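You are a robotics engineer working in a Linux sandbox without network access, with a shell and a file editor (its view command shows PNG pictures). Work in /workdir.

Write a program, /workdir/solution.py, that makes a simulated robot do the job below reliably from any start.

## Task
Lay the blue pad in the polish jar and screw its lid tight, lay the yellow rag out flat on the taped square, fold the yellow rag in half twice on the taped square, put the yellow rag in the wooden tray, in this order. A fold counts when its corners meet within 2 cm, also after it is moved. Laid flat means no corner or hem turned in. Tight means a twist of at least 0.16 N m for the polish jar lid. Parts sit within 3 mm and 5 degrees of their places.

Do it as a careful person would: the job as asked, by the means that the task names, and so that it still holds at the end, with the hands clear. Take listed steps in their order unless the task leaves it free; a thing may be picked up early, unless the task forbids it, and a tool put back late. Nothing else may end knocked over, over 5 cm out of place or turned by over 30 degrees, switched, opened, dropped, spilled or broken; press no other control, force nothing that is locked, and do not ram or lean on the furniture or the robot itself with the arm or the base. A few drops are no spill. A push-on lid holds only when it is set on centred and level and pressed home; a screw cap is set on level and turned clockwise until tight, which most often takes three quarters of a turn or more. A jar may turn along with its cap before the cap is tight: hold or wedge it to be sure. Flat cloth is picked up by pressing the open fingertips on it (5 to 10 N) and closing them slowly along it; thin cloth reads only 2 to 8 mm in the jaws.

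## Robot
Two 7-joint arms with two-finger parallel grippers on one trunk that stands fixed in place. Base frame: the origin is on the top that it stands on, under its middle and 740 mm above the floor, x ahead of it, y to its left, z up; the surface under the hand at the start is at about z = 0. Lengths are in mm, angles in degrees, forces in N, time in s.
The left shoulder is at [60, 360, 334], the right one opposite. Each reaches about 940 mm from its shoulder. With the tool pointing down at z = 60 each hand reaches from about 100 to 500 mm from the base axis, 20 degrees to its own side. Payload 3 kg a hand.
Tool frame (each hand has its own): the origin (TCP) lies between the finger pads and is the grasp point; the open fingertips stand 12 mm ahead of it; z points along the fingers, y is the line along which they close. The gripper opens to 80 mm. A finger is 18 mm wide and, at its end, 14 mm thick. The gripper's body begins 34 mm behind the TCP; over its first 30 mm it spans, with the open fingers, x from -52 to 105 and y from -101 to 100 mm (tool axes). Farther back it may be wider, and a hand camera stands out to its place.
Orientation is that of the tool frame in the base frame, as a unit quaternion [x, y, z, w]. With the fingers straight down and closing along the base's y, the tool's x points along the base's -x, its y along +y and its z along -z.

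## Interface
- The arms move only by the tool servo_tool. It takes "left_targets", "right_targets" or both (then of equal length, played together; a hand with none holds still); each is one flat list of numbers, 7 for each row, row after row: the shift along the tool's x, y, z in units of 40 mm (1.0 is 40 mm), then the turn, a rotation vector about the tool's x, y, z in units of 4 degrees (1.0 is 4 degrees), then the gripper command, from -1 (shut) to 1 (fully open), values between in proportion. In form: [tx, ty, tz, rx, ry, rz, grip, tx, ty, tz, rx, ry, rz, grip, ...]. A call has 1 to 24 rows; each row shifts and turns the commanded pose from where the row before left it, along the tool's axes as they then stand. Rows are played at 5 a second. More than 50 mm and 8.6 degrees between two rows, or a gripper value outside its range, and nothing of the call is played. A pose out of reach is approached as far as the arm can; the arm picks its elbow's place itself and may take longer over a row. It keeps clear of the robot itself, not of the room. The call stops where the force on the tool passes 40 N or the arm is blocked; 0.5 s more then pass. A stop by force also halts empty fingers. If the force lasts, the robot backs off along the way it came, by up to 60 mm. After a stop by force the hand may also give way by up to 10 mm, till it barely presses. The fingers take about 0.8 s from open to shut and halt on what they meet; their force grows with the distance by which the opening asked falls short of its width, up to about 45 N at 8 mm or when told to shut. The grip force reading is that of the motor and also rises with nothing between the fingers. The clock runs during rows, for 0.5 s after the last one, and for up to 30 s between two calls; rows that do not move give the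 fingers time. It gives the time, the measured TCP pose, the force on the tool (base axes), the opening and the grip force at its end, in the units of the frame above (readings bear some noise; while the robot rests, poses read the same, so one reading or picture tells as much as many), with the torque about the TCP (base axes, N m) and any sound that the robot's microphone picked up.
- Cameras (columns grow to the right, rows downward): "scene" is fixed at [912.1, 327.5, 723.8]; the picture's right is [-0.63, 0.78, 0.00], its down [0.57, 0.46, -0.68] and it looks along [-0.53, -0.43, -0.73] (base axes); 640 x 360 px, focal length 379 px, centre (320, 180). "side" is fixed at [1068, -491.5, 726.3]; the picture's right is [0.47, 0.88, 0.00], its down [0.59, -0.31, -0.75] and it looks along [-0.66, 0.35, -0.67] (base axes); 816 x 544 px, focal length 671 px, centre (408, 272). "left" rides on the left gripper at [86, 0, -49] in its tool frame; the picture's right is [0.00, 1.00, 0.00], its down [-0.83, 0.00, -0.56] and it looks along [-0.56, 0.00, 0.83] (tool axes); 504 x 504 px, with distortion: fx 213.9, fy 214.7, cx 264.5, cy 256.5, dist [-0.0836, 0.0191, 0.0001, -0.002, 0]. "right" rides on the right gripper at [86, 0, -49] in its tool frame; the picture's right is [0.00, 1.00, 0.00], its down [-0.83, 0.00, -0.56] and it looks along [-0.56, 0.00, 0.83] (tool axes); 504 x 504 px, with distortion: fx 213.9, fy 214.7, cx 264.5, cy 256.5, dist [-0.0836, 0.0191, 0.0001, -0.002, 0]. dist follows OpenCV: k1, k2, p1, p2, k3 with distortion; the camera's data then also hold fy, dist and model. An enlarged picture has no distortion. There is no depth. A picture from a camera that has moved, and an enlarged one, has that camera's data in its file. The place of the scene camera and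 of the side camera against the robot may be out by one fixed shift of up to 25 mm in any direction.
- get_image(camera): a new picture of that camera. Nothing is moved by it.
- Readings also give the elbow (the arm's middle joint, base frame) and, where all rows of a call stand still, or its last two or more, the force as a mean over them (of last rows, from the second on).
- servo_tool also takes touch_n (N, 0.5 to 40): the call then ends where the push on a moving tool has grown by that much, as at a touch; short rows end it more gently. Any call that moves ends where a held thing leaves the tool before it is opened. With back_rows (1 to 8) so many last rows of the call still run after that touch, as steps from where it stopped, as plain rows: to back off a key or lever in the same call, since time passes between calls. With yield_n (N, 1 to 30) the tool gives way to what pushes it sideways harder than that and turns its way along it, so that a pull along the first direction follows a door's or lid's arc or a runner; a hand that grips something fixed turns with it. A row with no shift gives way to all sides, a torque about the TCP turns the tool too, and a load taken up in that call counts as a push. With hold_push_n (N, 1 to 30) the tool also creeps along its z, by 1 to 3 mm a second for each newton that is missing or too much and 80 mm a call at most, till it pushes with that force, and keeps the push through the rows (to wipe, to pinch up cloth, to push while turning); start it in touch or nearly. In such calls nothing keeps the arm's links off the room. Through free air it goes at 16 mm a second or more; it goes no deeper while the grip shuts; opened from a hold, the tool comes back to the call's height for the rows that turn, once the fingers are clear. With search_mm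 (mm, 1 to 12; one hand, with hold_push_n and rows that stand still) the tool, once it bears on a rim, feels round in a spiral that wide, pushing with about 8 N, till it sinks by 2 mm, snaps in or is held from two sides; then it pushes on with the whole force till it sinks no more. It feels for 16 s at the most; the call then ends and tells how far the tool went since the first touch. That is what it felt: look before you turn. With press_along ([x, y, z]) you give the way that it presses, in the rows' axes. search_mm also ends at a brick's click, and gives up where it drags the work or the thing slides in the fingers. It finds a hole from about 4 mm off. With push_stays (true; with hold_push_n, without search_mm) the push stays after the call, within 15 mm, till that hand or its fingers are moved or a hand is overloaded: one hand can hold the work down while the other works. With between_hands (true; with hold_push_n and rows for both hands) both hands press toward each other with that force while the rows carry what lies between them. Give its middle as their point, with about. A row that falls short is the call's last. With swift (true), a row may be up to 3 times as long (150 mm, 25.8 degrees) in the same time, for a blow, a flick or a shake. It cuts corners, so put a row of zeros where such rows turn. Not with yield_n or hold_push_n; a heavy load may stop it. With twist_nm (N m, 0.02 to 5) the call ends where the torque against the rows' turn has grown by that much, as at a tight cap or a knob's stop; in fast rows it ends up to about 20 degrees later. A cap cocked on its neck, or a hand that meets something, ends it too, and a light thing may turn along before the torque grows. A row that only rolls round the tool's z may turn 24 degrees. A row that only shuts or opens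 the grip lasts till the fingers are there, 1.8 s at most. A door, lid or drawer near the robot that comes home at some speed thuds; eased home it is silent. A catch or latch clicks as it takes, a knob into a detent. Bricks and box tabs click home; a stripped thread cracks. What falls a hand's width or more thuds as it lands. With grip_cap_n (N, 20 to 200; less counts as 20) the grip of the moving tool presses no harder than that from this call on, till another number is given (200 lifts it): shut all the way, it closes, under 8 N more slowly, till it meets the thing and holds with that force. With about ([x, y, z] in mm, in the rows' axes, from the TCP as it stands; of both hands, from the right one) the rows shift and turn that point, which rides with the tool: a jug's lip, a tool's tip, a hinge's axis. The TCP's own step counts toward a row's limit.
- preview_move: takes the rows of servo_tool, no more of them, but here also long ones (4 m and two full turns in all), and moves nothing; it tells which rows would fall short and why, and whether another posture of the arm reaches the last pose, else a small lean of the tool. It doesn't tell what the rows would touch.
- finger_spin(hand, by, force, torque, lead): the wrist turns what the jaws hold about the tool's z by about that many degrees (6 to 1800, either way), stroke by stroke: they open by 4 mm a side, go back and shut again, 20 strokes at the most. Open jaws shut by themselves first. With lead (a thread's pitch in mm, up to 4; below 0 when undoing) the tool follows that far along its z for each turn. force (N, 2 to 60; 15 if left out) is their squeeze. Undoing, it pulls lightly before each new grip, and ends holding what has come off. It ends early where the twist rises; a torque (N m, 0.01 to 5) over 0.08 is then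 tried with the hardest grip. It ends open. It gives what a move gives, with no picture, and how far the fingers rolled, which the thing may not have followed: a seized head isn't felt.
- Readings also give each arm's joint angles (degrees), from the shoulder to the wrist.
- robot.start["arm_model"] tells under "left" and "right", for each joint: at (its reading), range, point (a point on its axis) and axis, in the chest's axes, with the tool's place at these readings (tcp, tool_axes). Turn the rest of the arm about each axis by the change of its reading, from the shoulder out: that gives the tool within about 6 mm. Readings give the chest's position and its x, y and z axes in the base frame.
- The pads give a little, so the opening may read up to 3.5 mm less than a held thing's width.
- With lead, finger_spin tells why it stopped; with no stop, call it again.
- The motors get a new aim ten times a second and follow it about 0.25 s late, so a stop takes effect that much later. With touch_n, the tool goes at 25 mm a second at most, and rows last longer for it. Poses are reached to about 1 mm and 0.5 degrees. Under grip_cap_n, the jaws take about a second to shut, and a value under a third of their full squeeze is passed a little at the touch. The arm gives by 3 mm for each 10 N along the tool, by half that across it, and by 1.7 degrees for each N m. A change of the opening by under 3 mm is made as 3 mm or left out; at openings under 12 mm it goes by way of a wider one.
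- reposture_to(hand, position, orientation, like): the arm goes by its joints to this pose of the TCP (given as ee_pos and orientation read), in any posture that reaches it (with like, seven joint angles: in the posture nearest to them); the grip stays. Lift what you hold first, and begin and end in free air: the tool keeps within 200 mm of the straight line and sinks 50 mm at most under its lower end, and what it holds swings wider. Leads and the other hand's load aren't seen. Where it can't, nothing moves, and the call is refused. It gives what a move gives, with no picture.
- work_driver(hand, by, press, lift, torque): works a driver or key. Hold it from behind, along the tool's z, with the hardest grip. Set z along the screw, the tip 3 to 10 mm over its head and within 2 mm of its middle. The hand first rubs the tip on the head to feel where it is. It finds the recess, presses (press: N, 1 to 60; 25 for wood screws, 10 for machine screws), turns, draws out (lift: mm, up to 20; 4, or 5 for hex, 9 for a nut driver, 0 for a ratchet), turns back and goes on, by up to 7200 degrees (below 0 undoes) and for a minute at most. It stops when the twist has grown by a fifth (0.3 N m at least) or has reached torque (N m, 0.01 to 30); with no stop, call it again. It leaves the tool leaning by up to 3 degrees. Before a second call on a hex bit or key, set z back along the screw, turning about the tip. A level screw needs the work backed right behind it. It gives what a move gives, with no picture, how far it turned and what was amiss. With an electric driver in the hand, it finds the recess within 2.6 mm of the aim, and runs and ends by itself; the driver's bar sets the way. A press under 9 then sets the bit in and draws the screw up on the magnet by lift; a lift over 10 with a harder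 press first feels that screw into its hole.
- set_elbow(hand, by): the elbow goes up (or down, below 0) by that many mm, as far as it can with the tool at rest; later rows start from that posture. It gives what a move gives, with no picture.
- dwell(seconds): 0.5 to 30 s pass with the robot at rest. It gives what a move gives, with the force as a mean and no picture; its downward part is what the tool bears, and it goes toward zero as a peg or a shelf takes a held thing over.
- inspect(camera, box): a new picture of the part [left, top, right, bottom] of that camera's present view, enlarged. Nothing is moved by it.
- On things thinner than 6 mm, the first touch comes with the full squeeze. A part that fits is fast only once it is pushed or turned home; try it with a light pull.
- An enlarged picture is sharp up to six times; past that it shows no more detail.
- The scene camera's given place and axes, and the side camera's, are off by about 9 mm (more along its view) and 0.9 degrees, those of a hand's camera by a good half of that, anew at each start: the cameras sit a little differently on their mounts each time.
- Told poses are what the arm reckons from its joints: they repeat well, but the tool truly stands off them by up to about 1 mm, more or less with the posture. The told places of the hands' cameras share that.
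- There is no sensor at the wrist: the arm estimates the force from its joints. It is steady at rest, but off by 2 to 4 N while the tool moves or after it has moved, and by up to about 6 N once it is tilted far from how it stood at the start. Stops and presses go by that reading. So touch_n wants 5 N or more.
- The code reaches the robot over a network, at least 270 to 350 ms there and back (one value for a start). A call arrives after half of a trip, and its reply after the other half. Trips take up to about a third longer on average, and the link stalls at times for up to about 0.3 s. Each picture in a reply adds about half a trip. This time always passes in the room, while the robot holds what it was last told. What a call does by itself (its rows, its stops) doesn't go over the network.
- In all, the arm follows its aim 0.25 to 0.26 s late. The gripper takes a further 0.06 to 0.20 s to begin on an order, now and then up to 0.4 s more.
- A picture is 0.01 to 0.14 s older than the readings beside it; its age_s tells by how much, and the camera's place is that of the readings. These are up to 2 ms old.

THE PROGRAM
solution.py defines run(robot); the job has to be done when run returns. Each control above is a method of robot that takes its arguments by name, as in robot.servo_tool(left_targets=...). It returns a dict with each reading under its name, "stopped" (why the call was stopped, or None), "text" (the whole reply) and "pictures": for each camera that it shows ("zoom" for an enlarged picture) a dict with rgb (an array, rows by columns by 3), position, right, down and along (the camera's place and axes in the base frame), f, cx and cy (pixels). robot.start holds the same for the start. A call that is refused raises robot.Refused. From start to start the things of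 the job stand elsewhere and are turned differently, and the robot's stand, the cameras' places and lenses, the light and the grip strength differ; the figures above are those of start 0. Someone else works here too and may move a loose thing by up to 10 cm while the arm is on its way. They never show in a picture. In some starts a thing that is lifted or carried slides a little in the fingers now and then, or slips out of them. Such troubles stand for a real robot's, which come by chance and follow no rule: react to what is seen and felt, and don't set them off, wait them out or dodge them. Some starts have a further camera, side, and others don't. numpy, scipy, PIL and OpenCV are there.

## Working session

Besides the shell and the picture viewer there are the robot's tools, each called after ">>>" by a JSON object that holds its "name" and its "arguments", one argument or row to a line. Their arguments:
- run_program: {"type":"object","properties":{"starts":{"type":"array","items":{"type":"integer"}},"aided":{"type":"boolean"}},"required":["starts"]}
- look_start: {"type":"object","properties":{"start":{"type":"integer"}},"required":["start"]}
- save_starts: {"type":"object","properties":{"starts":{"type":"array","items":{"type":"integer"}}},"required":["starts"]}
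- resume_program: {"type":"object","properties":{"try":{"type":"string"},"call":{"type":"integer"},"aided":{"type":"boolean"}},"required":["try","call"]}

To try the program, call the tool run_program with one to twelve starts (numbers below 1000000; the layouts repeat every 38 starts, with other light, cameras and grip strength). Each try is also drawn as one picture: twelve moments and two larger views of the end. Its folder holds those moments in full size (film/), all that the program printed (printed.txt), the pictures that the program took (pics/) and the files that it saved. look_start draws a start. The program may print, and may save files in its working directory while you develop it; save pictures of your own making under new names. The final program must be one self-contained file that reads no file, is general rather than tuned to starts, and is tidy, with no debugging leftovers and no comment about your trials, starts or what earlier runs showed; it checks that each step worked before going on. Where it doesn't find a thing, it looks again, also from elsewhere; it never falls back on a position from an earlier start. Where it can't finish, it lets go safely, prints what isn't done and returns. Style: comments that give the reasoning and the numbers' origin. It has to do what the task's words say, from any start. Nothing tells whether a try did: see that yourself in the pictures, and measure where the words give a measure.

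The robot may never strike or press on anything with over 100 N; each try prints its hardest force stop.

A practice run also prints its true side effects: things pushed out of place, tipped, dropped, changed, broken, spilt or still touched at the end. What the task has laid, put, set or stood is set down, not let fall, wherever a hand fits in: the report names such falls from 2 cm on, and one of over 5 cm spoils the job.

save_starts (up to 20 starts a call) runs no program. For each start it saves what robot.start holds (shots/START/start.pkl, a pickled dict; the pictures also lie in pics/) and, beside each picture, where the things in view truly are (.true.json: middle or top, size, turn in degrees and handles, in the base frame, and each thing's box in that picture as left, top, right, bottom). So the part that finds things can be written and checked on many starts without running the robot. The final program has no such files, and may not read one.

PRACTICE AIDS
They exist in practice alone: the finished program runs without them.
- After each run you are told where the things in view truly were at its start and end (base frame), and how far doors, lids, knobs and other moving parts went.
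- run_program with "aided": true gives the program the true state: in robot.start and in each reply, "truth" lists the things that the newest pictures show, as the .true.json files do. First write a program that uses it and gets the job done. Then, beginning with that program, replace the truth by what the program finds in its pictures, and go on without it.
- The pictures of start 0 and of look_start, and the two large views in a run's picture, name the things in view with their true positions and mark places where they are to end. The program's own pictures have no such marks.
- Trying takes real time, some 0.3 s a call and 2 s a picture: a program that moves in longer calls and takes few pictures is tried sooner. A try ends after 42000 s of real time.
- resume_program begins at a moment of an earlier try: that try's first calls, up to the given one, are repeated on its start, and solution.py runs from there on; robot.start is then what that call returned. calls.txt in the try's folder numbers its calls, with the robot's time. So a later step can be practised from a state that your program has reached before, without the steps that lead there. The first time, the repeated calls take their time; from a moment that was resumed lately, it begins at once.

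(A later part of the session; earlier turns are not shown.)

>>> {"name": "run_program", "arguments": {
  "starts": [2,6,9,10,14,17,0,1,13,16,26,32],
  "aided": true
}}

```text
start 2: the program ran to its end; ended at 135 s after 79 calls; force stops 0; side effects: none; picture: runs/008_start2/film.png
truly, at the start (base frame, mm): polish jar middle [461.0, 175.0, 38.0], turned 174.0 degrees; blue polish pad middle [541.0, 166.0, 20.0], turned 174.0 degrees; polish jar lid middle [622.0, 178.0, 19.0], turned -51.0 degrees; yellow rag middle [472.0, -135.0, 19.0], its own corners [[579.0, -167.0, 1.0], [546.0, -86.0, 1.0], [496.0, -42.0, 24.0], [334.0, -226.0, 2.0]], 29% lying open; taped square top [480.0, -140.0, 0.0], turned 90.0 degrees; wooden tray top [473.0, -491.0, 6.0], turned 90.0 degrees; polish board middle [541.0, 166.0, 6.0], turned 174.0 degrees; wooden tray middle [473.0, -491.0, 20.0], turned 90.0 degrees
truly, at the end (base frame, mm): polish jar middle [462.0, 175.0, 38.0], turned 113.0 degrees; blue polish pad middle [461.0, 175.0, 53.0], turned 110.0 degrees; polish jar lid middle [462.0, 175.0, 60.0], turned -179.0 degrees; yellow rag middle [472.0, -135.0, 19.0], its own corners [[579.0, -167.0, 1.0], [546.0, -86.0, 1.0], [496.0, -42.0, 24.0], [334.0, -226.0, 2.0]], 29% lying open; taped square top [480.0, -140.0, 0.0], turned 90.0 degrees; wooden tray top [473.0, -491.0, 6.0], turned 90.0 degrees; polish board middle [541.0, 166.0, 6.0], turned 173.0 degrees; wooden tray middle [473.0, -491.0, 20.0], turned 90.0 degrees

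start 6: the program ran to its end; ended at 77 s after 55 calls; force stops 2, the hardest at 66 N; side effects: none; picture: runs/008_start6/film.png
truly, at the start (base frame, mm): polish jar middle [465.0, 148.0, 38.0], turned -163.0 degrees; blue polish pad middle [541.0, 171.0, 20.0], turned -163.0 degrees; polish jar lid middle [646.0, 196.0, 19.0], turned 62.0 degrees; yellow rag middle [472.0, -135.0, 19.0], its own corners [[579.0, -167.0, 1.0], [546.0, -86.0, 1.0], [496.0, -42.0, 24.0], [334.0, -226.0, 2.0]], 29% lying open; taped square top [480.0, -140.0, 0.0], turned 90.0 degrees; wooden tray top [526.0, -499.0, 6.0], turned 98.0 degrees; polish board middle [541.0, 171.0, 6.0], turned -163.0 degrees; wooden tray middle [526.0, -499.0, 20.0], turned 98.0 degrees
truly, at the end (base frame, mm): polish jar middle [649.0, 197.0, 52.0], turned -45.0 degrees; blue polish pad middle [572.0, 182.0, 20.0], turned -163.0 degrees; polish jar lid middle [648.0, 196.0, 19.0], turned 61.0 degrees; yellow rag middle [472.0, -135.0, 19.0], its own corners [[579.0, -167.0, 1.0], [546.0, -86.0, 1.0], [496.0, -42.0, 24.0], [334.0, -226.0, 2.0]], 29% lying open; taped square top [480.0, -140.0, 0.0], turned 90.0 degrees; wooden tray top [526.0, -499.0, 6.0], turned 98.0 degrees; polish board middle [544.0, 173.0, 6.0], turned -164.0 degrees; wooden tray middle [526.0, -499.0, 20.0], turned 98.0 degrees

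start 9: the program ran to its end; ended at 112 s after 65 calls; force stops 0; side effects: none; picture: runs/008_start9/film.png
truly, at the start (base frame, mm): polish jar middle [483.0, 136.0, 38.0], turned 166.0 degrees; blue polish pad middle [561.0, 116.0, 20.0], turned 166.0 degrees; polish jar lid middle [617.0, 62.0, 19.0], turned -118.0 degrees; yellow rag middle [472.0, -185.0, 19.0], its own corners [[579.0, -217.0, 1.0], [546.0, -136.0, 1.0], [496.0, -92.0, 24.0], [334.0, -276.0, 2.0]], 29% lying open; taped square top [480.0, -190.0, 0.0], turned 90.0 degrees; wooden tray top [489.0, -533.0, 6.0], turned 89.0 degrees; polish board middle [561.0, 116.0, 6.0], turned 166.0 degrees; wooden tray middle [489.0, -533.0, 20.0], turned 89.0 degrees
truly, at the end (base frame, mm): polish jar middle [462.0, 51.0, 26.0], turned 6.0 degrees; blue polish pad middle [457.0, 34.0, 24.0], turned 161.0 degrees; polish jar lid middle [455.0, 30.0, 27.0], turned 160.0 degrees; yellow rag middle [472.0, -185.0, 19.0], its own corners [[579.0, -217.0, 1.0], [546.0, -136.0, 1.0], [496.0, -92.0, 24.0], [334.0, -276.0, 2.0]], 29% lying open; taped square top [480.0, -190.0, 0.0], turned 90.0 degrees; wooden tray top [489.0, -533.0, 6.0], turned 89.0 degrees; polish board middle [562.0, 116.0, 6.0], turned 165.0 degrees; wooden tray middle [489.0, -533.0, 20.0], turned 89.0 degrees

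start 10: the program ran to its end; ended at 68 s after 51 calls; force stops 0; side effects: none; picture: runs/008_start10/film.png
truly, at the start (base frame, mm): polish jar middle [503.0, 168.0, 38.0], turned -175.0 degrees; blue polish pad middle [583.0, 175.0, 20.0], turned -175.0 degrees; polish jar lid middle [662.0, 182.0, 19.0], turned -175.0 degrees; yellow rag middle [472.0, -135.0, 19.0], its own corners [[579.0, -167.0, 1.0], [546.0, -86.0, 1.0], [496.0, -42.0, 24.0], [334.0, -226.0, 2.0]], 29% lying open; taped square top [480.0, -140.0, 0.0], turned 90.0 degrees; wooden tray top [567.0, -492.0, 6.0], turned 91.0 degrees; polish board middle [583.0, 175.0, 6.0], turned -175.0 degrees; wooden tray middle [567.0, -492.0, 20.0], turned 91.0 degrees
truly, at the end (base frame, mm): polish jar middle [506.0, 169.0, 38.0], turned 131.0 degrees; blue polish pad middle [505.0, 167.0, 53.0], turned 141.0 degrees; polish jar lid middle [566.0, 245.0, 7.0], turned 133.0 degrees; yellow rag middle [472.0, -135.0, 19.0], its own corners [[579.0, -167.0, 1.0], [546.0, -86.0, 1.0], [496.0, -42.0, 24.0], [334.0, -226.0, 2.0]], 29% lying open; taped square top [480.0, -140.0, 0.0], turned 90.0 degrees; wooden tray top [567.0, -492.0, 6.0], turned 91.0 degrees; polish board middle [583.0, 175.0, 6.0], turned -175.0 degrees; wooden tray middle [567.0, -492.0, 20.0], turned 91.0 degrees

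start 14: the program ran to its end; ended at 101 s after 65 calls; force stops 0; side effects: none; picture: runs/008_start14/film.png
truly, at the start (base frame, mm): polish jar middle [446.0, 176.0, 38.0], turned 172.0 degrees; blue polish pad middle [526.0, 166.0, 20.0], turned 172.0 degrees; polish jar lid middle [610.0, 171.0, 19.0], turned 82.0 degrees; yellow rag middle [472.0, -135.0, 19.0], its own corners [[579.0, -167.0, 1.0], [546.0, -86.0, 1.0], [496.0, -42.0, 24.0], [334.0, -226.0, 2.0]], 29% lying open; taped square top [480.0, -140.0, 0.0], turned 90.0 degrees; wooden tray top [477.0, -493.0, 6.0], turned 93.0 degrees; polish board middle [526.0, 166.0, 6.0], turned 172.0 degrees; wooden tray middle [477.0, -493.0, 20.0], turned 93.0 degrees
truly, at the end (base frame, mm): polish jar middle [451.0, 175.0, 38.0], turned 76.0 degrees; blue polish pad middle [451.0, 175.0, 53.0], turned 75.0 degrees; polish jar lid middle [451.0, 175.0, 60.0], turned -84.0 degrees; yellow rag middle [472.0, -135.0, 19.0], its own corners [[579.0, -167.0, 1.0], [546.0, -86.0, 1.0], [496.0, -42.0, 24.0], [334.0, -226.0, 2.0]], 29% lying open; taped square top [480.0, -140.0, 0.0], turned 90.0 degrees; wooden tray top [477.0, -493.0, 6.0], turned 93.0 degrees; polish board middle [526.0, 165.0, 6.0], turned 172.0 degrees; wooden tray middle [477.0, -493.0, 20.0], turned 93.0 degrees

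start 17: the program ran to its end; ended at 103 s after 50 calls; force stops 0; side effects: none; picture: runs/008_start17/film.png
truly, at the start (base frame, mm): polish jar middle [470.0, 143.0, 38.0], turned -164.0 degrees; blue polish pad middle [547.0, 165.0, 20.0], turned -164.0 degrees; polish jar lid middle [624.0, 187.0, 19.0], turned -164.0 degrees; yellow rag middle [472.0, -135.0, 19.0], its own corners [[579.0, -167.0, 1.0], [546.0, -86.0, 1.0], [496.0, -42.0, 24.0], [334.0, -226.0, 2.0]], 29% lying open; taped square top [480.0, -140.0, 0.0], turned 90.0 degrees; wooden tray top [581.0, -489.0, 6.0], turned 90.0 degrees; polish board middle [547.0, 165.0, 6.0], turned -164.0 degrees; wooden tray middle [581.0, -489.0, 20.0], turned 90.0 degrees
truly, at the end (base frame, mm): polish jar middle [470.0, 142.0, 38.0], turned -164.0 degrees; blue polish pad middle [469.0, 143.0, 53.0], turned -162.0 degrees; polish jar lid middle [470.0, 142.0, 64.0], turned -150.0 degrees; yellow rag middle [472.0, -135.0, 19.0], its own corners [[579.0, -167.0, 1.0], [546.0, -86.0, 1.0], [496.0, -42.0, 24.0], [334.0, -226.0, 2.0]], 29% lying open; taped square top [480.0, -140.0, 0.0], turned 90.0 degrees; wooden tray top [581.0, -489.0, 6.0], turned 90.0 degrees; polish board middle [547.0, 165.0, 6.0], turned -164.0 degrees; wooden tray middle [581.0, -489.0, 20.0], turned 90.0 degrees

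start 0: the program ran to its end; ended at 29 s after 22 calls; force stops 0; side effects: none; picture: runs/008_start0/film.png
truly, at the start (base frame, mm): polish jar middle [467.0, 188.0, 38.0], turned 161.0 degrees; blue polish pad middle [542.0, 163.0, 20.0], turned 161.0 degrees; polish jar lid middle [649.0, 168.0, 16.0], turned 90.0 degrees; yellow rag middle [472.0, -135.0, 19.0], its own corners [[579.0, -167.0, 1.0], [546.0, -86.0, 1.0], [496.0, -42.0, 24.0], [334.0, -226.0, 2.0]], 29% lying open; taped square top [480.0, -140.0, 0.0], turned 90.0 degrees; wooden tray top [545.0, -499.0, 6.0], turned 83.0 degrees; polish board middle [542.0, 163.0, 6.0], turned 161.0 degrees; wooden tray middle [545.0, -499.0, 20.0], turned 83.0 degrees
truly, at the end (base frame, mm): polish jar middle [467.0, 188.0, 38.0], turned 161.0 degrees; blue polish pad middle [542.0, 163.0, 20.0], turned 161.0 degrees; polish jar lid middle [649.0, 168.0, 16.0], turned 90.0 degrees; yellow rag middle [472.0, -135.0, 19.0], its own corners [[579.0, -167.0, 1.0], [546.0, -86.0, 1.0], [496.0, -42.0, 24.0], [334.0, -226.0, 2.0]], 29% lying open; taped square top [480.0, -140.0, 0.0], turned 90.0 degrees; wooden tray top [545.0, -499.0, 6.0], turned 83.0 degrees; polish board middle [542.0, 163.0, 6.0], turned 161.0 degrees; wooden tray middle [545.0, -499.0, 20.0], turned 83.0 degrees

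start 1: the program ran to its end; ended at 29 s after 22 calls; force stops 0; side effects: none; picture: runs/008_start1/film.png
truly, at the start (base frame, mm): polish jar middle [427.0, 193.0, 38.0], turned 164.0 degrees; blue polish pad middle [635.0, 179.0, 15.0], turned 50.0 degrees; polish jar lid middle [605.0, 108.0, 15.0], turned 114.0 degrees; yellow rag middle [472.0, -135.0, 19.0], its own corners [[579.0, -167.0, 1.0], [546.0, -86.0, 1.0], [496.0, -42.0, 24.0], [334.0, -226.0, 2.0]], 29% lying open; taped square top [480.0, -140.0, 0.0], turned 90.0 degrees; wooden tray top [479.0, -508.0, 6.0], turned 102.0 degrees; polish board middle [504.0, 171.0, 6.0], turned 164.0 degrees; wooden tray middle [479.0, -508.0, 20.0], turned 102.0 degrees
truly, at the end (base frame, mm): polish jar middle [427.0, 193.0, 38.0], turned 164.0 degrees; blue polish pad middle [635.0, 179.0, 15.0], turned 50.0 degrees; polish jar lid middle [605.0, 108.0, 15.0], turned 114.0 degrees; yellow rag middle [472.0, -135.0, 19.0], its own corners [[579.0, -167.0, 1.0], [546.0, -86.0, 1.0], [496.0, -42.0, 24.0], [334.0, -226.0, 2.0]], 29% lying open; taped square top [480.0, -140.0, 0.0], turned 90.0 degrees; wooden tray top [479.0, -508.0, 6.0], turned 102.0 degrees; polish board middle [504.0, 171.0, 6.0], turned 164.0 degrees; wooden tray middle [479.0, -508.0, 20.0], turned 102.0 degrees

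start 13: the program ran to its end; ended at 29 s after 22 calls; force stops 0; side effects: none; picture: runs/008_start13/film.png
truly, at the start (base frame, mm): polish jar middle [629.0, 94.0, 33.0], turned 82.0 degrees; blue polish pad middle [534.0, 183.0, 20.0], turned 163.0 degrees; polish jar lid middle [662.0, 181.0, 14.0], turned -101.0 degrees; yellow rag middle [472.0, -135.0, 19.0], its own corners [[579.0, -167.0, 1.0], [546.0, -86.0, 1.0], [496.0, -42.0, 24.0], [334.0, -226.0, 2.0]], 29% lying open; taped square top [480.0, -140.0, 0.0], turned 90.0 degrees; wooden tray top [498.0, -505.0, 6.0], turned 80.0 degrees; polish board middle [534.0, 183.0, 6.0], turned 163.0 degrees; wooden tray middle [498.0, -505.0, 20.0], turned 80.0 degrees
truly, at the end (base frame, mm): polish jar middle [629.0, 94.0, 33.0], turned 82.0 degrees; blue polish pad middle [534.0, 183.0, 20.0], turned 163.0 degrees; polish jar lid middle [662.0, 181.0, 14.0], turned -101.0 degrees; yellow rag middle [472.0, -135.0, 19.0], its own corners [[579.0, -167.0, 1.0], [546.0, -86.0, 1.0], [496.0, -42.0, 24.0], [334.0, -226.0, 2.0]], 29% lying open; taped square top [480.0, -140.0, 0.0], turned 90.0 degrees; wooden tray top [498.0, -505.0, 6.0], turned 80.0 degrees; polish board middle [534.0, 183.0, 6.0], turned 163.0 degrees; wooden tray middle [498.0, -505.0, 20.0], turned 80.0 degrees

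start 16: the program ran to its end; ended at 29 s after 22 calls; force stops 0; side effects: none; picture: runs/008_start16/film.png
truly, at the start (base frame, mm): polish jar middle [477.0, 158.0, 38.0], turned 176.0 degrees; blue polish pad middle [635.0, 120.0, 20.0], turned 175.0 degrees; polish jar lid middle [662.0, 192.0, 15.0], turned -144.0 degrees; yellow rag middle [472.0, -135.0, 19.0], its own corners [[579.0, -167.0, 1.0], [546.0, -86.0, 1.0], [496.0, -42.0, 24.0], [334.0, -226.0, 2.0]], 29% lying open; taped square top [480.0, -140.0, 0.0], turned 90.0 degrees; wooden tray top [498.0, -504.0, 6.0], turned 96.0 degrees; polish board middle [557.0, 153.0, 6.0], turned 176.0 degrees; wooden tray middle [498.0, -504.0, 20.0], turned 96.0 degrees
truly, at the end (base frame, mm): polish jar middle [477.0, 158.0, 38.0], turned 176.0 degrees; blue polish pad middle [635.0, 120.0, 20.0], turned 175.0 degrees; polish jar lid middle [662.0, 192.0, 15.0], turned -144.0 degrees; yellow rag middle [472.0, -135.0, 19.0], its own corners [[579.0, -167.0, 1.0], [546.0, -86.0, 1.0], [496.0, -42.0, 24.0], [334.0, -226.0, 2.0]], 29% lying open; taped square top [480.0, -140.0, 0.0], turned 90.0 degrees; wooden tray top [498.0, -504.0, 6.0], turned 96.0 degrees; polish board middle [557.0, 153.0, 6.0], turned 176.0 degrees; wooden tray middle [498.0, -504.0, 20.0], turned 96.0 degrees

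start 26: the program ran to its end; ended at 29 s after 22 calls; force stops 0; side effects: none; picture: runs/008_start26/film.png
truly, at the start (base frame, mm): polish jar middle [460.0, 150.0, 38.0], turned -180.0 degrees; blue polish pad middle [606.0, 103.0, 17.0], turned -132.0 degrees; polish jar lid middle [646.0, 195.0, 15.0], turned 137.0 degrees; yellow rag middle [472.0, -135.0, 19.0], its own corners [[579.0, -167.0, 1.0], [546.0, -86.0, 1.0], [496.0, -42.0, 24.0], [334.0, -226.0, 2.0]], 29% lying open; taped square top [480.0, -140.0, 0.0], turned 90.0 degrees; wooden tray top [504.0, -506.0, 6.0], turned 93.0 degrees; polish board middle [540.0, 150.0, 6.0], turned -180.0 degrees; wooden tray middle [504.0, -506.0, 20.0], turned 93.0 degrees
truly, at the end (base frame, mm): polish jar middle [460.0, 150.0, 38.0], turned -180.0 degrees; blue polish pad middle [606.0, 103.0, 17.0], turned -132.0 degrees; polish jar lid middle [646.0, 195.0, 15.0], turned 137.0 degrees; yellow rag middle [472.0, -135.0, 19.0], its own corners [[579.0, -167.0, 1.0], [546.0, -86.0, 1.0], [496.0, -42.0, 24.0], [334.0, -226.0, 2.0]], 29% lying open; taped square top [480.0, -140.0, 0.0], turned 90.0 degrees; wooden tray top [504.0, -506.0, 6.0], turned 93.0 degrees; polish board middle [540.0, 150.0, 6.0], turned -180.0 degrees; wooden tray middle [504.0, -506.0, 20.0], turned 93.0 degrees

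start 32: the program ran to its end; ended at 31 s after 22 calls; force stops 0; side effects: none; picture: runs/008_start32/film.png
truly, at the start (base frame, mm): polish jar middle [495.0, 133.0, 38.0], turned 177.0 degrees; blue polish pad middle [575.0, 128.0, 20.0], turned 177.0 degrees; polish jar lid middle [652.0, 77.0, 17.0], turned -32.0 degrees; yellow rag middle [472.0, -185.0, 19.0], its own corners [[579.0, -217.0, 1.0], [546.0, -136.0, 1.0], [496.0, -92.0, 24.0], [334.0, -276.0, 2.0]], 29% lying open; taped square top [480.0, -190.0, 0.0], turned 90.0 degrees; wooden tray top [515.0, -547.0, 6.0], turned 83.0 degrees; polish board middle [575.0, 128.0, 6.0], turned 177.0 degrees; wooden tray middle [515.0, -547.0, 20.0], turned 83.0 degrees
truly, at the end (base frame, mm): polish jar middle [495.0, 133.0, 38.0], turned 177.0 degrees; blue polish pad middle [575.0, 128.0, 20.0], turned 177.0 degrees; polish jar lid middle [652.0, 77.0, 17.0], turned -32.0 degrees; yellow rag middle [472.0, -185.0, 19.0], its own corners [[579.0, -217.0, 1.0], [546.0, -136.0, 1.0], [496.0, -92.0, 24.0], [334.0, -276.0, 2.0]], 29% lying open; taped square top [480.0, -190.0, 0.0], turned 90.0 degrees; wooden tray top [515.0, -547.0, 6.0], turned 83.0 degrees; polish board middle [575.0, 128.0, 6.0], turned 177.0 degrees; wooden tray middle [515.0, -547.0, 20.0], turned 83.0 degrees
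```

```bash
cd /workdir; for s in 2 6 9 10 14 17; do echo "== $s"; cat runs/008_start$s/log.txt | sed -E 's/\| r \[[^|]*g[0-9.]+//; s/dt=[0-9.]+//; s/"left joints allow[^"]*"//; s/\(. pad.[^)]*\),//; s/\.0//g' | cut -c1-260 | head -$([ $s = 2 ] && echo 45 || echo 24); done
```

```text
== 2
pad t=33.5  | l [541.2, 165.3, 35.2] F[-0.1, 0.4, -0.2] w28.9 g14.6  
rim t=38.7  | l [461.6, 174.7, 95.3] F[-0.5, -0.8, -0.2] w22.6 g15.9  row 5 (left hand): the force on the tool changed by as much as w
  T [(' jar', [461, 175, 38], 174, 0),  (' lid', [622, 178, 19], -51, 0)]
  T [(' jar', [461, 175, 38], 174, 0),  (' lid', [622, 178, 19], -51, 0)]
lid t=50.2  | l [621.3, 178.4, 26.9] F[-0.5, -0.3, 1.2] w52.6 g30.4  
on t=55.9  | l [461.1, 174.4, 76.9] F[-0.4, 1, 1.2] w52.6 g29.6  row 5 (left hand): the force on the tool changed by as much as w
  T [(' jar', [461, 175, 38], 174, 0),  (' lid', [461, 174, 69], -36, 3)]
turn t=60.4  | l [461.6, 174.3, 71.2] F[-2.1, -0.6, 9.4] w52.6 g29.9  
    [] [-03, 06, 0.22] None -21
  T [(' jar', [461, 175, 37], 161, 0),  (' lid', [461, 175, 64], -132, 0)]
turn t=64.1  | l [461.6, 174.4, 70.3] F[-3.3, -0.3, 13.9] w52.6 g29.9  
    [] [-0.2, 09, 0.11] None -117.1
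  T [(' jar', [463, 175, 37], 158, 0),  (' lid', [463, 175, 63], 132, 0)]
turn t=67.8  | l [461.7, 174.3, 69.2] F[-0.2, 0.4, 10.7] w52.6 g30.4  
    [] [-0.19, 04, 0.1] None -213
  T [(' jar', [463, 174, 37], 154, 0),  (' lid', [463, 174, 62], 36, 0)]
regrip t=80.9  | l [461.4, 175, 65.7] F[-0.9, 0.9, -1] w52.6 g29.9  
turn t=84.1  | l [462, 174.1, 64.5] F[-0.7, -1, 10.9] w52.6 g29.7  
    [] [-0.18, -03, 07] None -21.3
  T [(' jar', [462, 175, 37], 150, 0),  (' lid', [462, 175, 61], -60, 0)]
turn t=88.2  | l [462.5, 174, 63.7] F[-0.7, -3, 10.3] w52.6 g30  
    [] [0, -0.15, 0.19] None -117.3
  T [(' jar', [463, 175, 37], 136, 0),  (' lid', [463, 175, 60], -156, 0)]
turn t=91.9  | l [462.4, 174.3, 63.7] F[0.5, 0, 6.4] w52.6 g29.7  
    [] [-0.48, -0.21, 03] None -213.2
  T [(' jar', [463, 174, 37], 41, 0),  (' lid', [463, 174, 60], 109, 0)]
regrip t=105.1  | l [461.3, 174.5, 60.1] F[-1.9, -0.1, 1] w52.6 g30  
turn t=108.7  | l [462.9, 174.2, 60] F[-0.3, 0.7, 9] w52.6 g29.9  
    [] [-0.13, -05, 0.11] None -21
  T [(' jar', [463, 174, 37], -55, 0),  (' lid', [463, 174, 60], 13, 0)]
turn t=112.4  | l [462.5, 174.1, 59.9] F[-2, 0.8, 8.6] w52.6 g30.1  
    [] [-0.36, -02, 08] None -116.9
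  T [(' jar', [463, 174, 37], -150, 0),  (' lid', [463, 174, 60], -83, 0)]
turn t=117.7  | l [461.6, 174.4, 59.8] F[1.4, 0, 10.1] w52.6 g30.5  
    [] [-0.14, 0.22, 0.11] None -212.8
  T [(' jar', [463, 174, 37], 114, 0),  (' lid', [463, 175, 60], -179, 0)]
regrip t=130.6  | l [461.3, 175, 56.4] F[-1.1, 0.8, 0.9] w53 g30.3  
    [] [-0.2, -0.17, 0.13] [-1.29, 0.9, 0.91] 74.8
  T [(' jar', [462, 175, 38], 113, 0),  (' lid', [462, 175, 60], -179, 0)]
== 6
pad t=34.8  | l [541.4, 172, 41] F[0.8, 1, -0.9] w30.1 g0  
rim t=40.7  | l [465.5, 147.8, 69.9] F[0.3, 0.4, 1.2] w0 g24.7  
  T [(' jar', [465, 148, 38], -163, 0),  (' lid', [646, 196, 19], 62, 0)]
  T [(' jar', [465, 148, 107], -164, 1),  (' lid', [646, 196, 19], 62, 0)]
lid t=51.9  | l [648.8, 195.7, 83.5] F[0.6, -0.2, 0] w0 g5.5  
on t=58.3  | l [465.2, 148, 55.6] F[0.4, 0.6, 1.4] w0 g5.6  
  T [(' jar', [647, 197, 52], -45, 0),  (' lid', [645, 195, 19], 62, 0)]
turn t=62.8  | l [465.6, 145.3, 24.7] F[-4.8, -3.4, 20.7] w0 g5.1  
    [, 'stops so far: 2, the hardest at 66 N'] [06, 08, 08] None -21.3
  T [(' jar', [647, 197, 52], -45, 0),  (' lid', [646, 195, 19], 62, 0)]
turn t=67.7  | l [465.3, 145.6, 24.8] F[-1.5, -2.5, 20.6] w0 g5.8  
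    [, 'stops so far: 2, the hardest at 66 N'] [03, 0.12, 0.13] None -117.2
  T [(' jar', [649, 197, 52], -45, 0),  (' lid', [647, 195, 19], 62, 0)]
turn t=71.5  | l [465.2, 146.2, 25.4] F[0.7, 0.9, 1.1] w0 g4.9  row 8 (left hand): the torque grew by the amount asked; the comm
    [, 'stops so far: 2, the hardest at 66 N', 'stopped in row 8 (left hand): the torque grew by the amount asked; the commanded pose is now the measured one'] [-05, -01, 0.14] None -173.5
  T [(' jar', [649, 197, 52], -45, 0),  (' lid', [648, 195, 19], 61, 0)]
    ['stops so far: 2, the hardest at 66 N'] [01, -01, 0.14] [0.72, 0.3, 0.69] -173.5
  T [(' jar', [649, 197, 52], -45, 0),  (' lid', [648, 196, 19], 61, 0)]
== 9
pad t=38.8  | l [560.3, 115.4, 34.8] F[-0.8, 0.5, 2.6] w26.2 g16.3  
rim t=45.2  | l [483.2, 136.2, 75.2] F[0, -0.2, 1.9] w21.7 g15.9  row 8 (left hand): the force on the tool changed by as much as w
  T [(' jar', [484, 136, 38], 166, 0),  (' lid', [617, 62, 19], -118, 0)]
  T [(' jar', [484, 136, 38], 166, 0),  (' lid', [617, 62, 19], -118, 0)]
lid t=57.8  | l [617.4, 62.5, 27.6] F[-1.1, 0.2, 1.7] w52.8 g24.3  
on t=64.1  | l [483.1, 135.6, 74.9] F[0.6, 1.1, 2.1] w52.4 g22.4  row 6 (left hand): the force on the tool changed by as much as w
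  T [(' jar', [484, 136, 38], 166, 0),  (' lid', [483, 135, 67], -96, 6)]
turn t=67.9  | l [485.2, 134.8, 70.8] F[-3.7, 2.5, 28.5] w52.2 g22.1  
    [] [-09, 0, -02] None -21.1
  T [(' jar', [485, 135, 37], 164, 0),  (' lid', [485, 135, 63], 169, 0)]
turn t=73.7  | l [485.7, 134.4, 69.5] F[-1.3, 1.3, 28.7] w52.2 g22.7  
    [] [0, 07, 06] None -116.9
  T [(' jar', [486, 135, 37], 163, 0),  (' lid', [486, 135, 62], 73, 0)]
turn t=77.6  | l [485.8, 134.8, 68.4] F[-0.6, 0.5, 26.2] w52.2 g22.2  
    [] [-0.17, 08, 0] None -212.7
  T [(' jar', [486, 135, 37], 162, 0),  (' lid', [486, 135, 61], -22, 0)]
regrip t=91.4  | l [483.6, 136.1, 58.4] F[-1.1, -0.2, 1.6] w53 g23.9  
turn t=94.6  | l [486, 132.7, 52.8] F[-3.3, -3.4, 27.7] w52.8 g23  
    [] [-02, 03, 05] None -21.6
  T [(' jar', [484, 134, 37], 162, 0),  (' lid', [484, 134, 60], -120, 0)]
turn t=100.7  | l [486.6, 134.6, 45.8] F[-0.7, 0, 27.4] w51.5 g23.7  
    [] [-02, -0.27, 0.1] None -117.5
  T [(' jar', [488, 137, 37], 126, 0),  (' lid', [488, 137, 59], 141, 0)]
turn t=105.8  | l [486.6, 133.4, 46.1] F[0.6, 0.4, 2.5] w51.7 g24.2  row 11 (left hand): the torque grew by the amount asked; the com
== 10
pad t=33.9  | l [583.6, 175.2, 34.9] F[-0.3, -0.2, 0.9] w26.4 g9.2  
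rim t=39.7  | l [503.4, 167.5, 84.9] F[0.5, 0.9, 0.4] w22.3 g16.2  row 8 (left hand): the force on the tool changed by as much as w
  T [(' jar', [503, 168, 38], -175, 0),  (' lid', [662, 182, 19], -175, 0)]
  T [(' jar', [503, 168, 38], -175, 0),  (' lid', [662, 182, 19], -175, 0)]
lid t=51.5  | l [661.5, 181.7, 26.9] F[1.5, 0.4, 0.1] w52.1 g24.1  
on t=58  | l [506.1, 167.6, 77.8] F[2.3, 0, 0.8] w52.1 g23.9  row 5 (left hand): the force on the tool changed by as much as w
  T [(' jar', [504, 168, 38], -175, 0),  (' lid', [506, 168, 70], -160, 0)]
turn t=62.2  | l [506.1, 166.9, 77.8] F[1.3, 0.6, -1.1] w52.1 g23.9  row 9 (left hand): the torque grew by the amount asked; the comm
    [, 'stopped in row 9 (left hand): the torque grew by the amount asked; the commanded pose is now the measured one'] [-0.1, 0.16, -0.16] None 20
  T [(' jar', [507, 169, 38], 132, 0),  (' lid', [506, 167, 70], 144, 0)]
    [] [-06, 0.26, -0.15] [1.92, 0.23, -18] 19.8
  T [(' jar', [506, 169, 38], 131, 0),  (' lid', [566, 245, 7], 133, 180)]
== 14
pad t=33.7  | l [526, 166.1, 35] F[0.9, 1.3, -1.9] w27.8 g12  
rim t=39.9  | l [446.7, 176.3, 75] F[1.2, -2.1, 0.1] w21.8 g16.6  row 9 (left hand): the force on the tool changed by as much as w
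  T [(' jar', [447, 176, 38], 172, 0),  (' lid', [610, 171, 19], 82, 0)]
  T [(' jar', [447, 176, 38], 172, 0),  (' lid', [610, 171, 19], 82, 0)]
lid t=51.7  | l [609.4, 170.7, 27.2] F[-1, -2.5, -2.4] w52.9 g30.2  
on t=57.4  | l [447.5, 176.2, 77.6] F[1.4, -2, -0.2] w52.9 g30  row 5 (left hand): the force on the tool changed by as much as w
  T [(' jar', [447, 175, 38], 172, 0),  (' lid', [448, 176, 70], 97, 0)]
turn t=61.2  | l [449.2, 175.3, 70.4] F[-1.3, 1.5, 20] w52.9 g29.9  
    [] [05, 0.19, 0.12] None -21.3
  T [(' jar', [450, 175, 37], 169, 0),  (' lid', [450, 175, 63], 1, 0)]
turn t=65.1  | l [449.4, 175, 69.5] F[1.7, -1.2, 19.9] w52.9 g29.7  
    [] [0.15, 0.13, 07] None -117.2
  T [(' jar', [450, 175, 37], 169, 0),  (' lid', [450, 175, 62], -95, 0)]
turn t=68.9  | l [449.7, 174.5, 68.3] F[1, 0.6, 19.2] w52.9 g29.6  
    [] [05, 0.28, 02] None -213.2
  T [(' jar', [450, 175, 37], 168, 0),  (' lid', [450, 175, 61], 169, 0)]
regrip t=82.6  | l [447.7, 176.6, 61] F[1.9, -1.7, -1] w53.3 g30.1  
turn t=86.3  | l [449.5, 174.5, 59.8] F[0.7, -4.7, 18.4] w53.3 g29.9  
    [] [0.3, 0.4, 0] None -20.9
  T [(' jar', [449, 175, 37], 167, 0),  (' lid', [449, 175, 60], 73, 0)]
turn t=91  | l [449.9, 174.7, 58.8] F[-2.5, -2.9, 21.4] w53.3 g30.1  
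    [] [0.23, 0.12, 09] None -116.7
  T [(' jar', [451, 176, 37], 136, 0),  (' lid', [451, 176, 59], -22, 0)]
turn t=95.6  | l [450, 174.7, 59] F[0.6, -0.1, -1.3] w53.3 g29.7  row 9 (left hand): the torque grew by the amount asked; the comm
== 17
pad t=34.2  | l [547.4, 164.3, 35.3] F[-0.4, 0.4, 1.8] w21.1 g20.2  
rim t=40.3  | l [469.6, 142.7, 75.5] F[-0.6, 0.8, 2.7] w20.9 g19.5  row 9 (left hand): the force on the tool changed by as much as w
  T [(' jar', [470, 143, 38], -164, 0),  (' lid', [624, 187, 19], -164, 0)]
  T [(' jar', [470, 143, 38], -164, 0),  (' lid', [624, 187, 19], -164, 0)]
lid t=52  | l [624.8, 187.7, 27.6] F[-0.3, -0.4, 1.5] w53 g20.2  
on t=57.9  | l [471.4, 143.4, 72.7] F[0, 0.5, 2.2] w53 g19.7  row 7 (left hand): the force on the tool changed by as much as w
  T [(' jar', [471, 142, 38], -164, 0),  (' lid', [471, 142, 65], -149, 0)]
spin t=98.8  | l [470, 142.8, 72.6] F[-0.3, 0.4, 1.6] w67.1 g0  
    ['fingers rolled: 720', 'strokes: 5'] [-0.13, -0.16, 02] [-0.22, 0.4, 1.6] -105.5
  T [(' jar', [470, 142, 38], -164, 0),  (' lid', [470, 142, 64], -150, 0)]
  T [(' jar', [470, 142, 38], -164, 0),  (' lid', [470, 142, 64], -150, 0)]
```

```bash
cd /workdir; ls; ls runs | tail -50; cat src/core0.py; cat src/dev.py; cat build.sh; cat vis.py; cat mont.py
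```

```text
build.sh
cams.py
mont.py
pics
runs
shots
solution.py
src
start0
summ.py
vis.py
003_start0
004_start0
004_start1
004_start2
004_start3
004_start4
004_start5
005_start0
005_start1
005_start10
005_start13
005_start14
005_start2
005_start3
005_start4
005_start5
005_start6
005_start7
005_start8
006_start2
007_start0
007_start1
007_start10
007_start13
007_start14
007_start2
007_start3
007_start4
007_start5
007_start6
007_start7
007_start8
008_start0
008_start1
008_start10
008_start13
008_start14
008_start16
008_start17
008_start2
008_start26
008_start32
008_start6
008_start9
import time, pickle, os
import numpy as np, cv2
from scipy.spatial.transform import Rotation as Rot
np.set_printoptions(precision=2, suppress=True, linewidth=200)
HANDS = ("left", "right")
DOWN = np.diag([-1.0, 1.0, -1.0])
def rz(d): return Rot.from_euler("z", d, degrees=True).as_matrix()
def rot(axis, d):
    a=np.asarray(axis,float); return Rot.from_rotvec(a/np.linalg.norm(a)*d, degrees=True).as_matrix()
def down(yaw=0.0, pitch=0.0): return rz(yaw) @ rot([0,1,0],pitch) @ DOWN
class Rig:
    def __init__(s, robot):
        s.robot=robot; s.r=robot.start
        s.grip={h: float(np.clip(s.r[h+"_width"]/40-1,-1,1)) if s.r[h+"_width"]>15 else -1.0 for h in HANDS}
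        s.n=0
    def pos(s,h): return np.array(s.r[h+"_ee_pos"],float)
    def R(s,h): return Rot.from_quat(s.r[h+"_orientation"]).as_matrix()
    def call(s,name,**k):
        t=time.time(); r=getattr(s.robot,name)(**k)
        if 'left_ee_pos' in r: s.r=r
        s.dt=time.time()-t
        return r
    def play(s, paths, **k):
        # paths: hand -> list of (p,R,grip)
        n=max(len(v) for v in paths.values())
        paths={h:list(v)+[v[-1]]*(n-len(v)) for h,v in paths.items()}
        prev={h:(s.pos(h),s.R(h)) for h in paths}
        for i in range(0,n,24):
            a={}
            for h,v in paths.items():
                rows=[]; p0,R0=prev[h]
                for p,R,g in v[i:i+24]:
                    rows+=list(R0.T@(p-p0)/40)+list(Rot.from_matrix(R0.T@R).as_rotvec(degrees=True)/4)+[g]
                    p0,R0=p,R; s.grip[h]=g
                prev[h]=(p0,R0); a[h+"_targets"]=[float(x) for x in rows]
            r=s.call("servo_tool",**a,**k)
            short=[l for l in r['text'].split('\n') if 'out of reach' in l]
            if short: print('SHORT',[l[:5]+l[55:] for l in short])
            if r["stopped"] or short: break
        return r
    def move(s, step=45, turn=8, hold=0, opts={}, **goals):
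        # goals: hand=(p,R,width) any None
        G={}; n=1
        for h,g in goals.items():
            g=tuple(g)+(None,)*(3-len(g))
            p=s.pos(h) if g[0] is None else np.array(g[0],float); R=s.R(h) if g[1] is None else g[1]
            rv=Rot.from_matrix(s.R(h).T@R).as_rotvec(degrees=True)
            n=max(n,int(np.ceil(np.linalg.norm(p-s.pos(h))/step)),int(np.ceil(np.linalg.norm(rv)/turn)))
            if len(g)>3: rv=np.array([0,0,-g[3]],float); n=max(n,int(np.ceil(abs(g[3])/turn)))
            G[h]=(p,rv,s.grip[h] if g[2] is None else g[2]/40-1)
        paths={h:[(s.pos(h)+(p-s.pos(h))*t,s.R(h)@Rot.from_rotvec(rv*t,degrees=True).as_matrix(),g) for t in list(np.arange(1,n+1)/n)+[1]*hold] for h,(p,rv,g) in G.items()}
        return s.play(paths,**opts)
    def show(s,tag=''):
        r=s.r
        print(f"{tag} t={r['time']} dt={s.dt:.1f}", *[f"| {h[0]} {r[h+'_ee_pos']} F{r[h+'_force']} w{r[h+'_width']} g{r[h+'_finger_force']}" for h in HANDS], (r.get('stopped') or '')[11:75])
    def pic(s,c):
        r=s.call("get_image",camera=c); p=r["pictures"][c]
        return p

    def yaw(s,h):
        R=s.R(h); y=np.degrees(np.arctan2(-R[0,1],R[1,1]))
        mid=-100 if h=='left' else 52
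        return (y-mid+180)%360-180+mid
    def go(s, step=45, turn=8, hold=0, opts={}, **goals):
        # goals: hand=(p,yaw,width[,pitch]); yaw is taken in the hand's own range
        G={}; n=1
        for h,g in goals.items():
            g=tuple(g)+(None,)*(4-len(g))
            p=s.pos(h) if g[0] is None else np.array(g[0],float)
            y0=s.yaw(h); mid=-100 if h=='left' else 52
            y1=y0 if g[1] is None else (g[1]-mid+180)%360-180+mid
            T0=Rot.from_matrix(down(y0).T@s.R(h)).as_rotvec(degrees=True); T1=Rot.from_matrix(down(0).T@down(0,g[3] or 0)).as_rotvec(degrees=True)
            n=max(n,int(np.ceil(np.linalg.norm(p-s.pos(h))/step)),int(np.ceil(np.hypot(y1-y0,np.linalg.norm(T1-T0))/turn)))
            G[h]=(p,y0,y1,T0,T1,s.grip[h] if g[2] is None else g[2]/40-1)
        paths={h:[(s.pos(h)+(p-s.pos(h))*t,down(y0+(y1-y0)*t)@Rot.from_rotvec(T0+(T1-T0)*t,degrees=True).as_matrix(),g) for t in list(np.arange(1,n+1)/n)+[1]*hold] for h,(p,y0,y1,T0,T1,g) in G.items()}
        return s.play(paths,**opts)
import builtins
def start_no(): return int(os.getcwd().split('start')[-1].split('_')[0])
_log=open('log.txt','a')
def print(*a):
    builtins.print(*a,file=_log,flush=True)
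def rag(r):
    t=[t for t in r.get('truth',[]) if t['name']=='yellow rag']
    return t[0] if t else None
def ragp(r):
    t=rag(r)
    return f"RAG {[[int(x) for x in c] for c in t['own_corners']]} open {t['lies_open']} top {t['top_z']}" if t else 'RAG none'
#!/bin/bash
cat "$@" > /workdir/solution.py
import json,cv2,numpy as np
np.set_printoptions(precision=2, suppress=True, linewidth=200)
def load(f):
    f=f.replace('.png','')
    p=json.load(open(f+'.json')); p={k:(np.array(v) if isinstance(v,list) else v) for k,v in p.items()}
    p['rgb']=cv2.imread(f+'.png')[:,:,::-1].copy(); return p
def project(p,P):
    P=np.asarray(P,float); d=P-p['position']
    x,y,z=d@p['right'],d@p['down'],d@p['along']; z=np.maximum(z,1e-3); x=x/z;y=y/z
    if 'dist' in p:
        k1,k2,p1,p2,k3=p['dist']; r2=np.minimum(x*x+y*y,6); k=1+k1*r2+k2*r2*r2+k3*r2**3
        x,y=x*k+2*p1*x*y+p2*(r2+2*x*x),y*k+p1*(r2+2*y*y)+2*p2*x*y
    return np.stack([p['f']*x+p['cx'],p.get('fy',p['f'])*y+p['cy']],-1)
def ortho(p,c,half,res=1.0,z=0):
    a=np.arange(-half,half,res); X,Y=np.meshgrid(c[0]+a,c[1]+a,indexing='ij')
    uv=project(p,np.stack([X,Y,np.full_like(X,z)],-1)).astype(np.float32)
    return cv2.remap(p['rgb'],uv[...,0],uv[...,1],cv2.INTER_CUBIC)
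import sys,cv2,numpy as np
def mont(files,cols,out,scale=1.0,labels=None):
    ims=[cv2.imread(f) if isinstance(f,str) else f for f in files]
    ims=[cv2.resize(i,None,fx=scale,fy=scale,interpolation=cv2.INTER_AREA if scale<1 else cv2.INTER_CUBIC) for i in ims]
    h=max(i.shape[0] for i in ims); w=max(i.shape[1] for i in ims)
    rows=(len(ims)+cols-1)//cols
    M=np.zeros((rows*h,cols*w,3),np.uint8)
    for k,i in enumerate(ims):
        r,c=divmod(k,cols); M[r*h:r*h+i.shape[0],c*w:c*w+i.shape[1]]=i
        t=labels[k] if labels else (files[k].split('/')[-1][:-4] if isinstance(files[k],str) else str(k))
        cv2.putText(M,t,(c*w+3,r*h+14),0,0.5,(0,0,0),3);cv2.putText(M,t,(c*w+3,r*h+14),0,0.5,(255,255,255),1)
    cv2.imwrite(out,M)
if __name__=='__main__':
    mont(sys.argv[4:],int(sys.argv[2]),sys.argv[1],float(sys.argv[3]))
```

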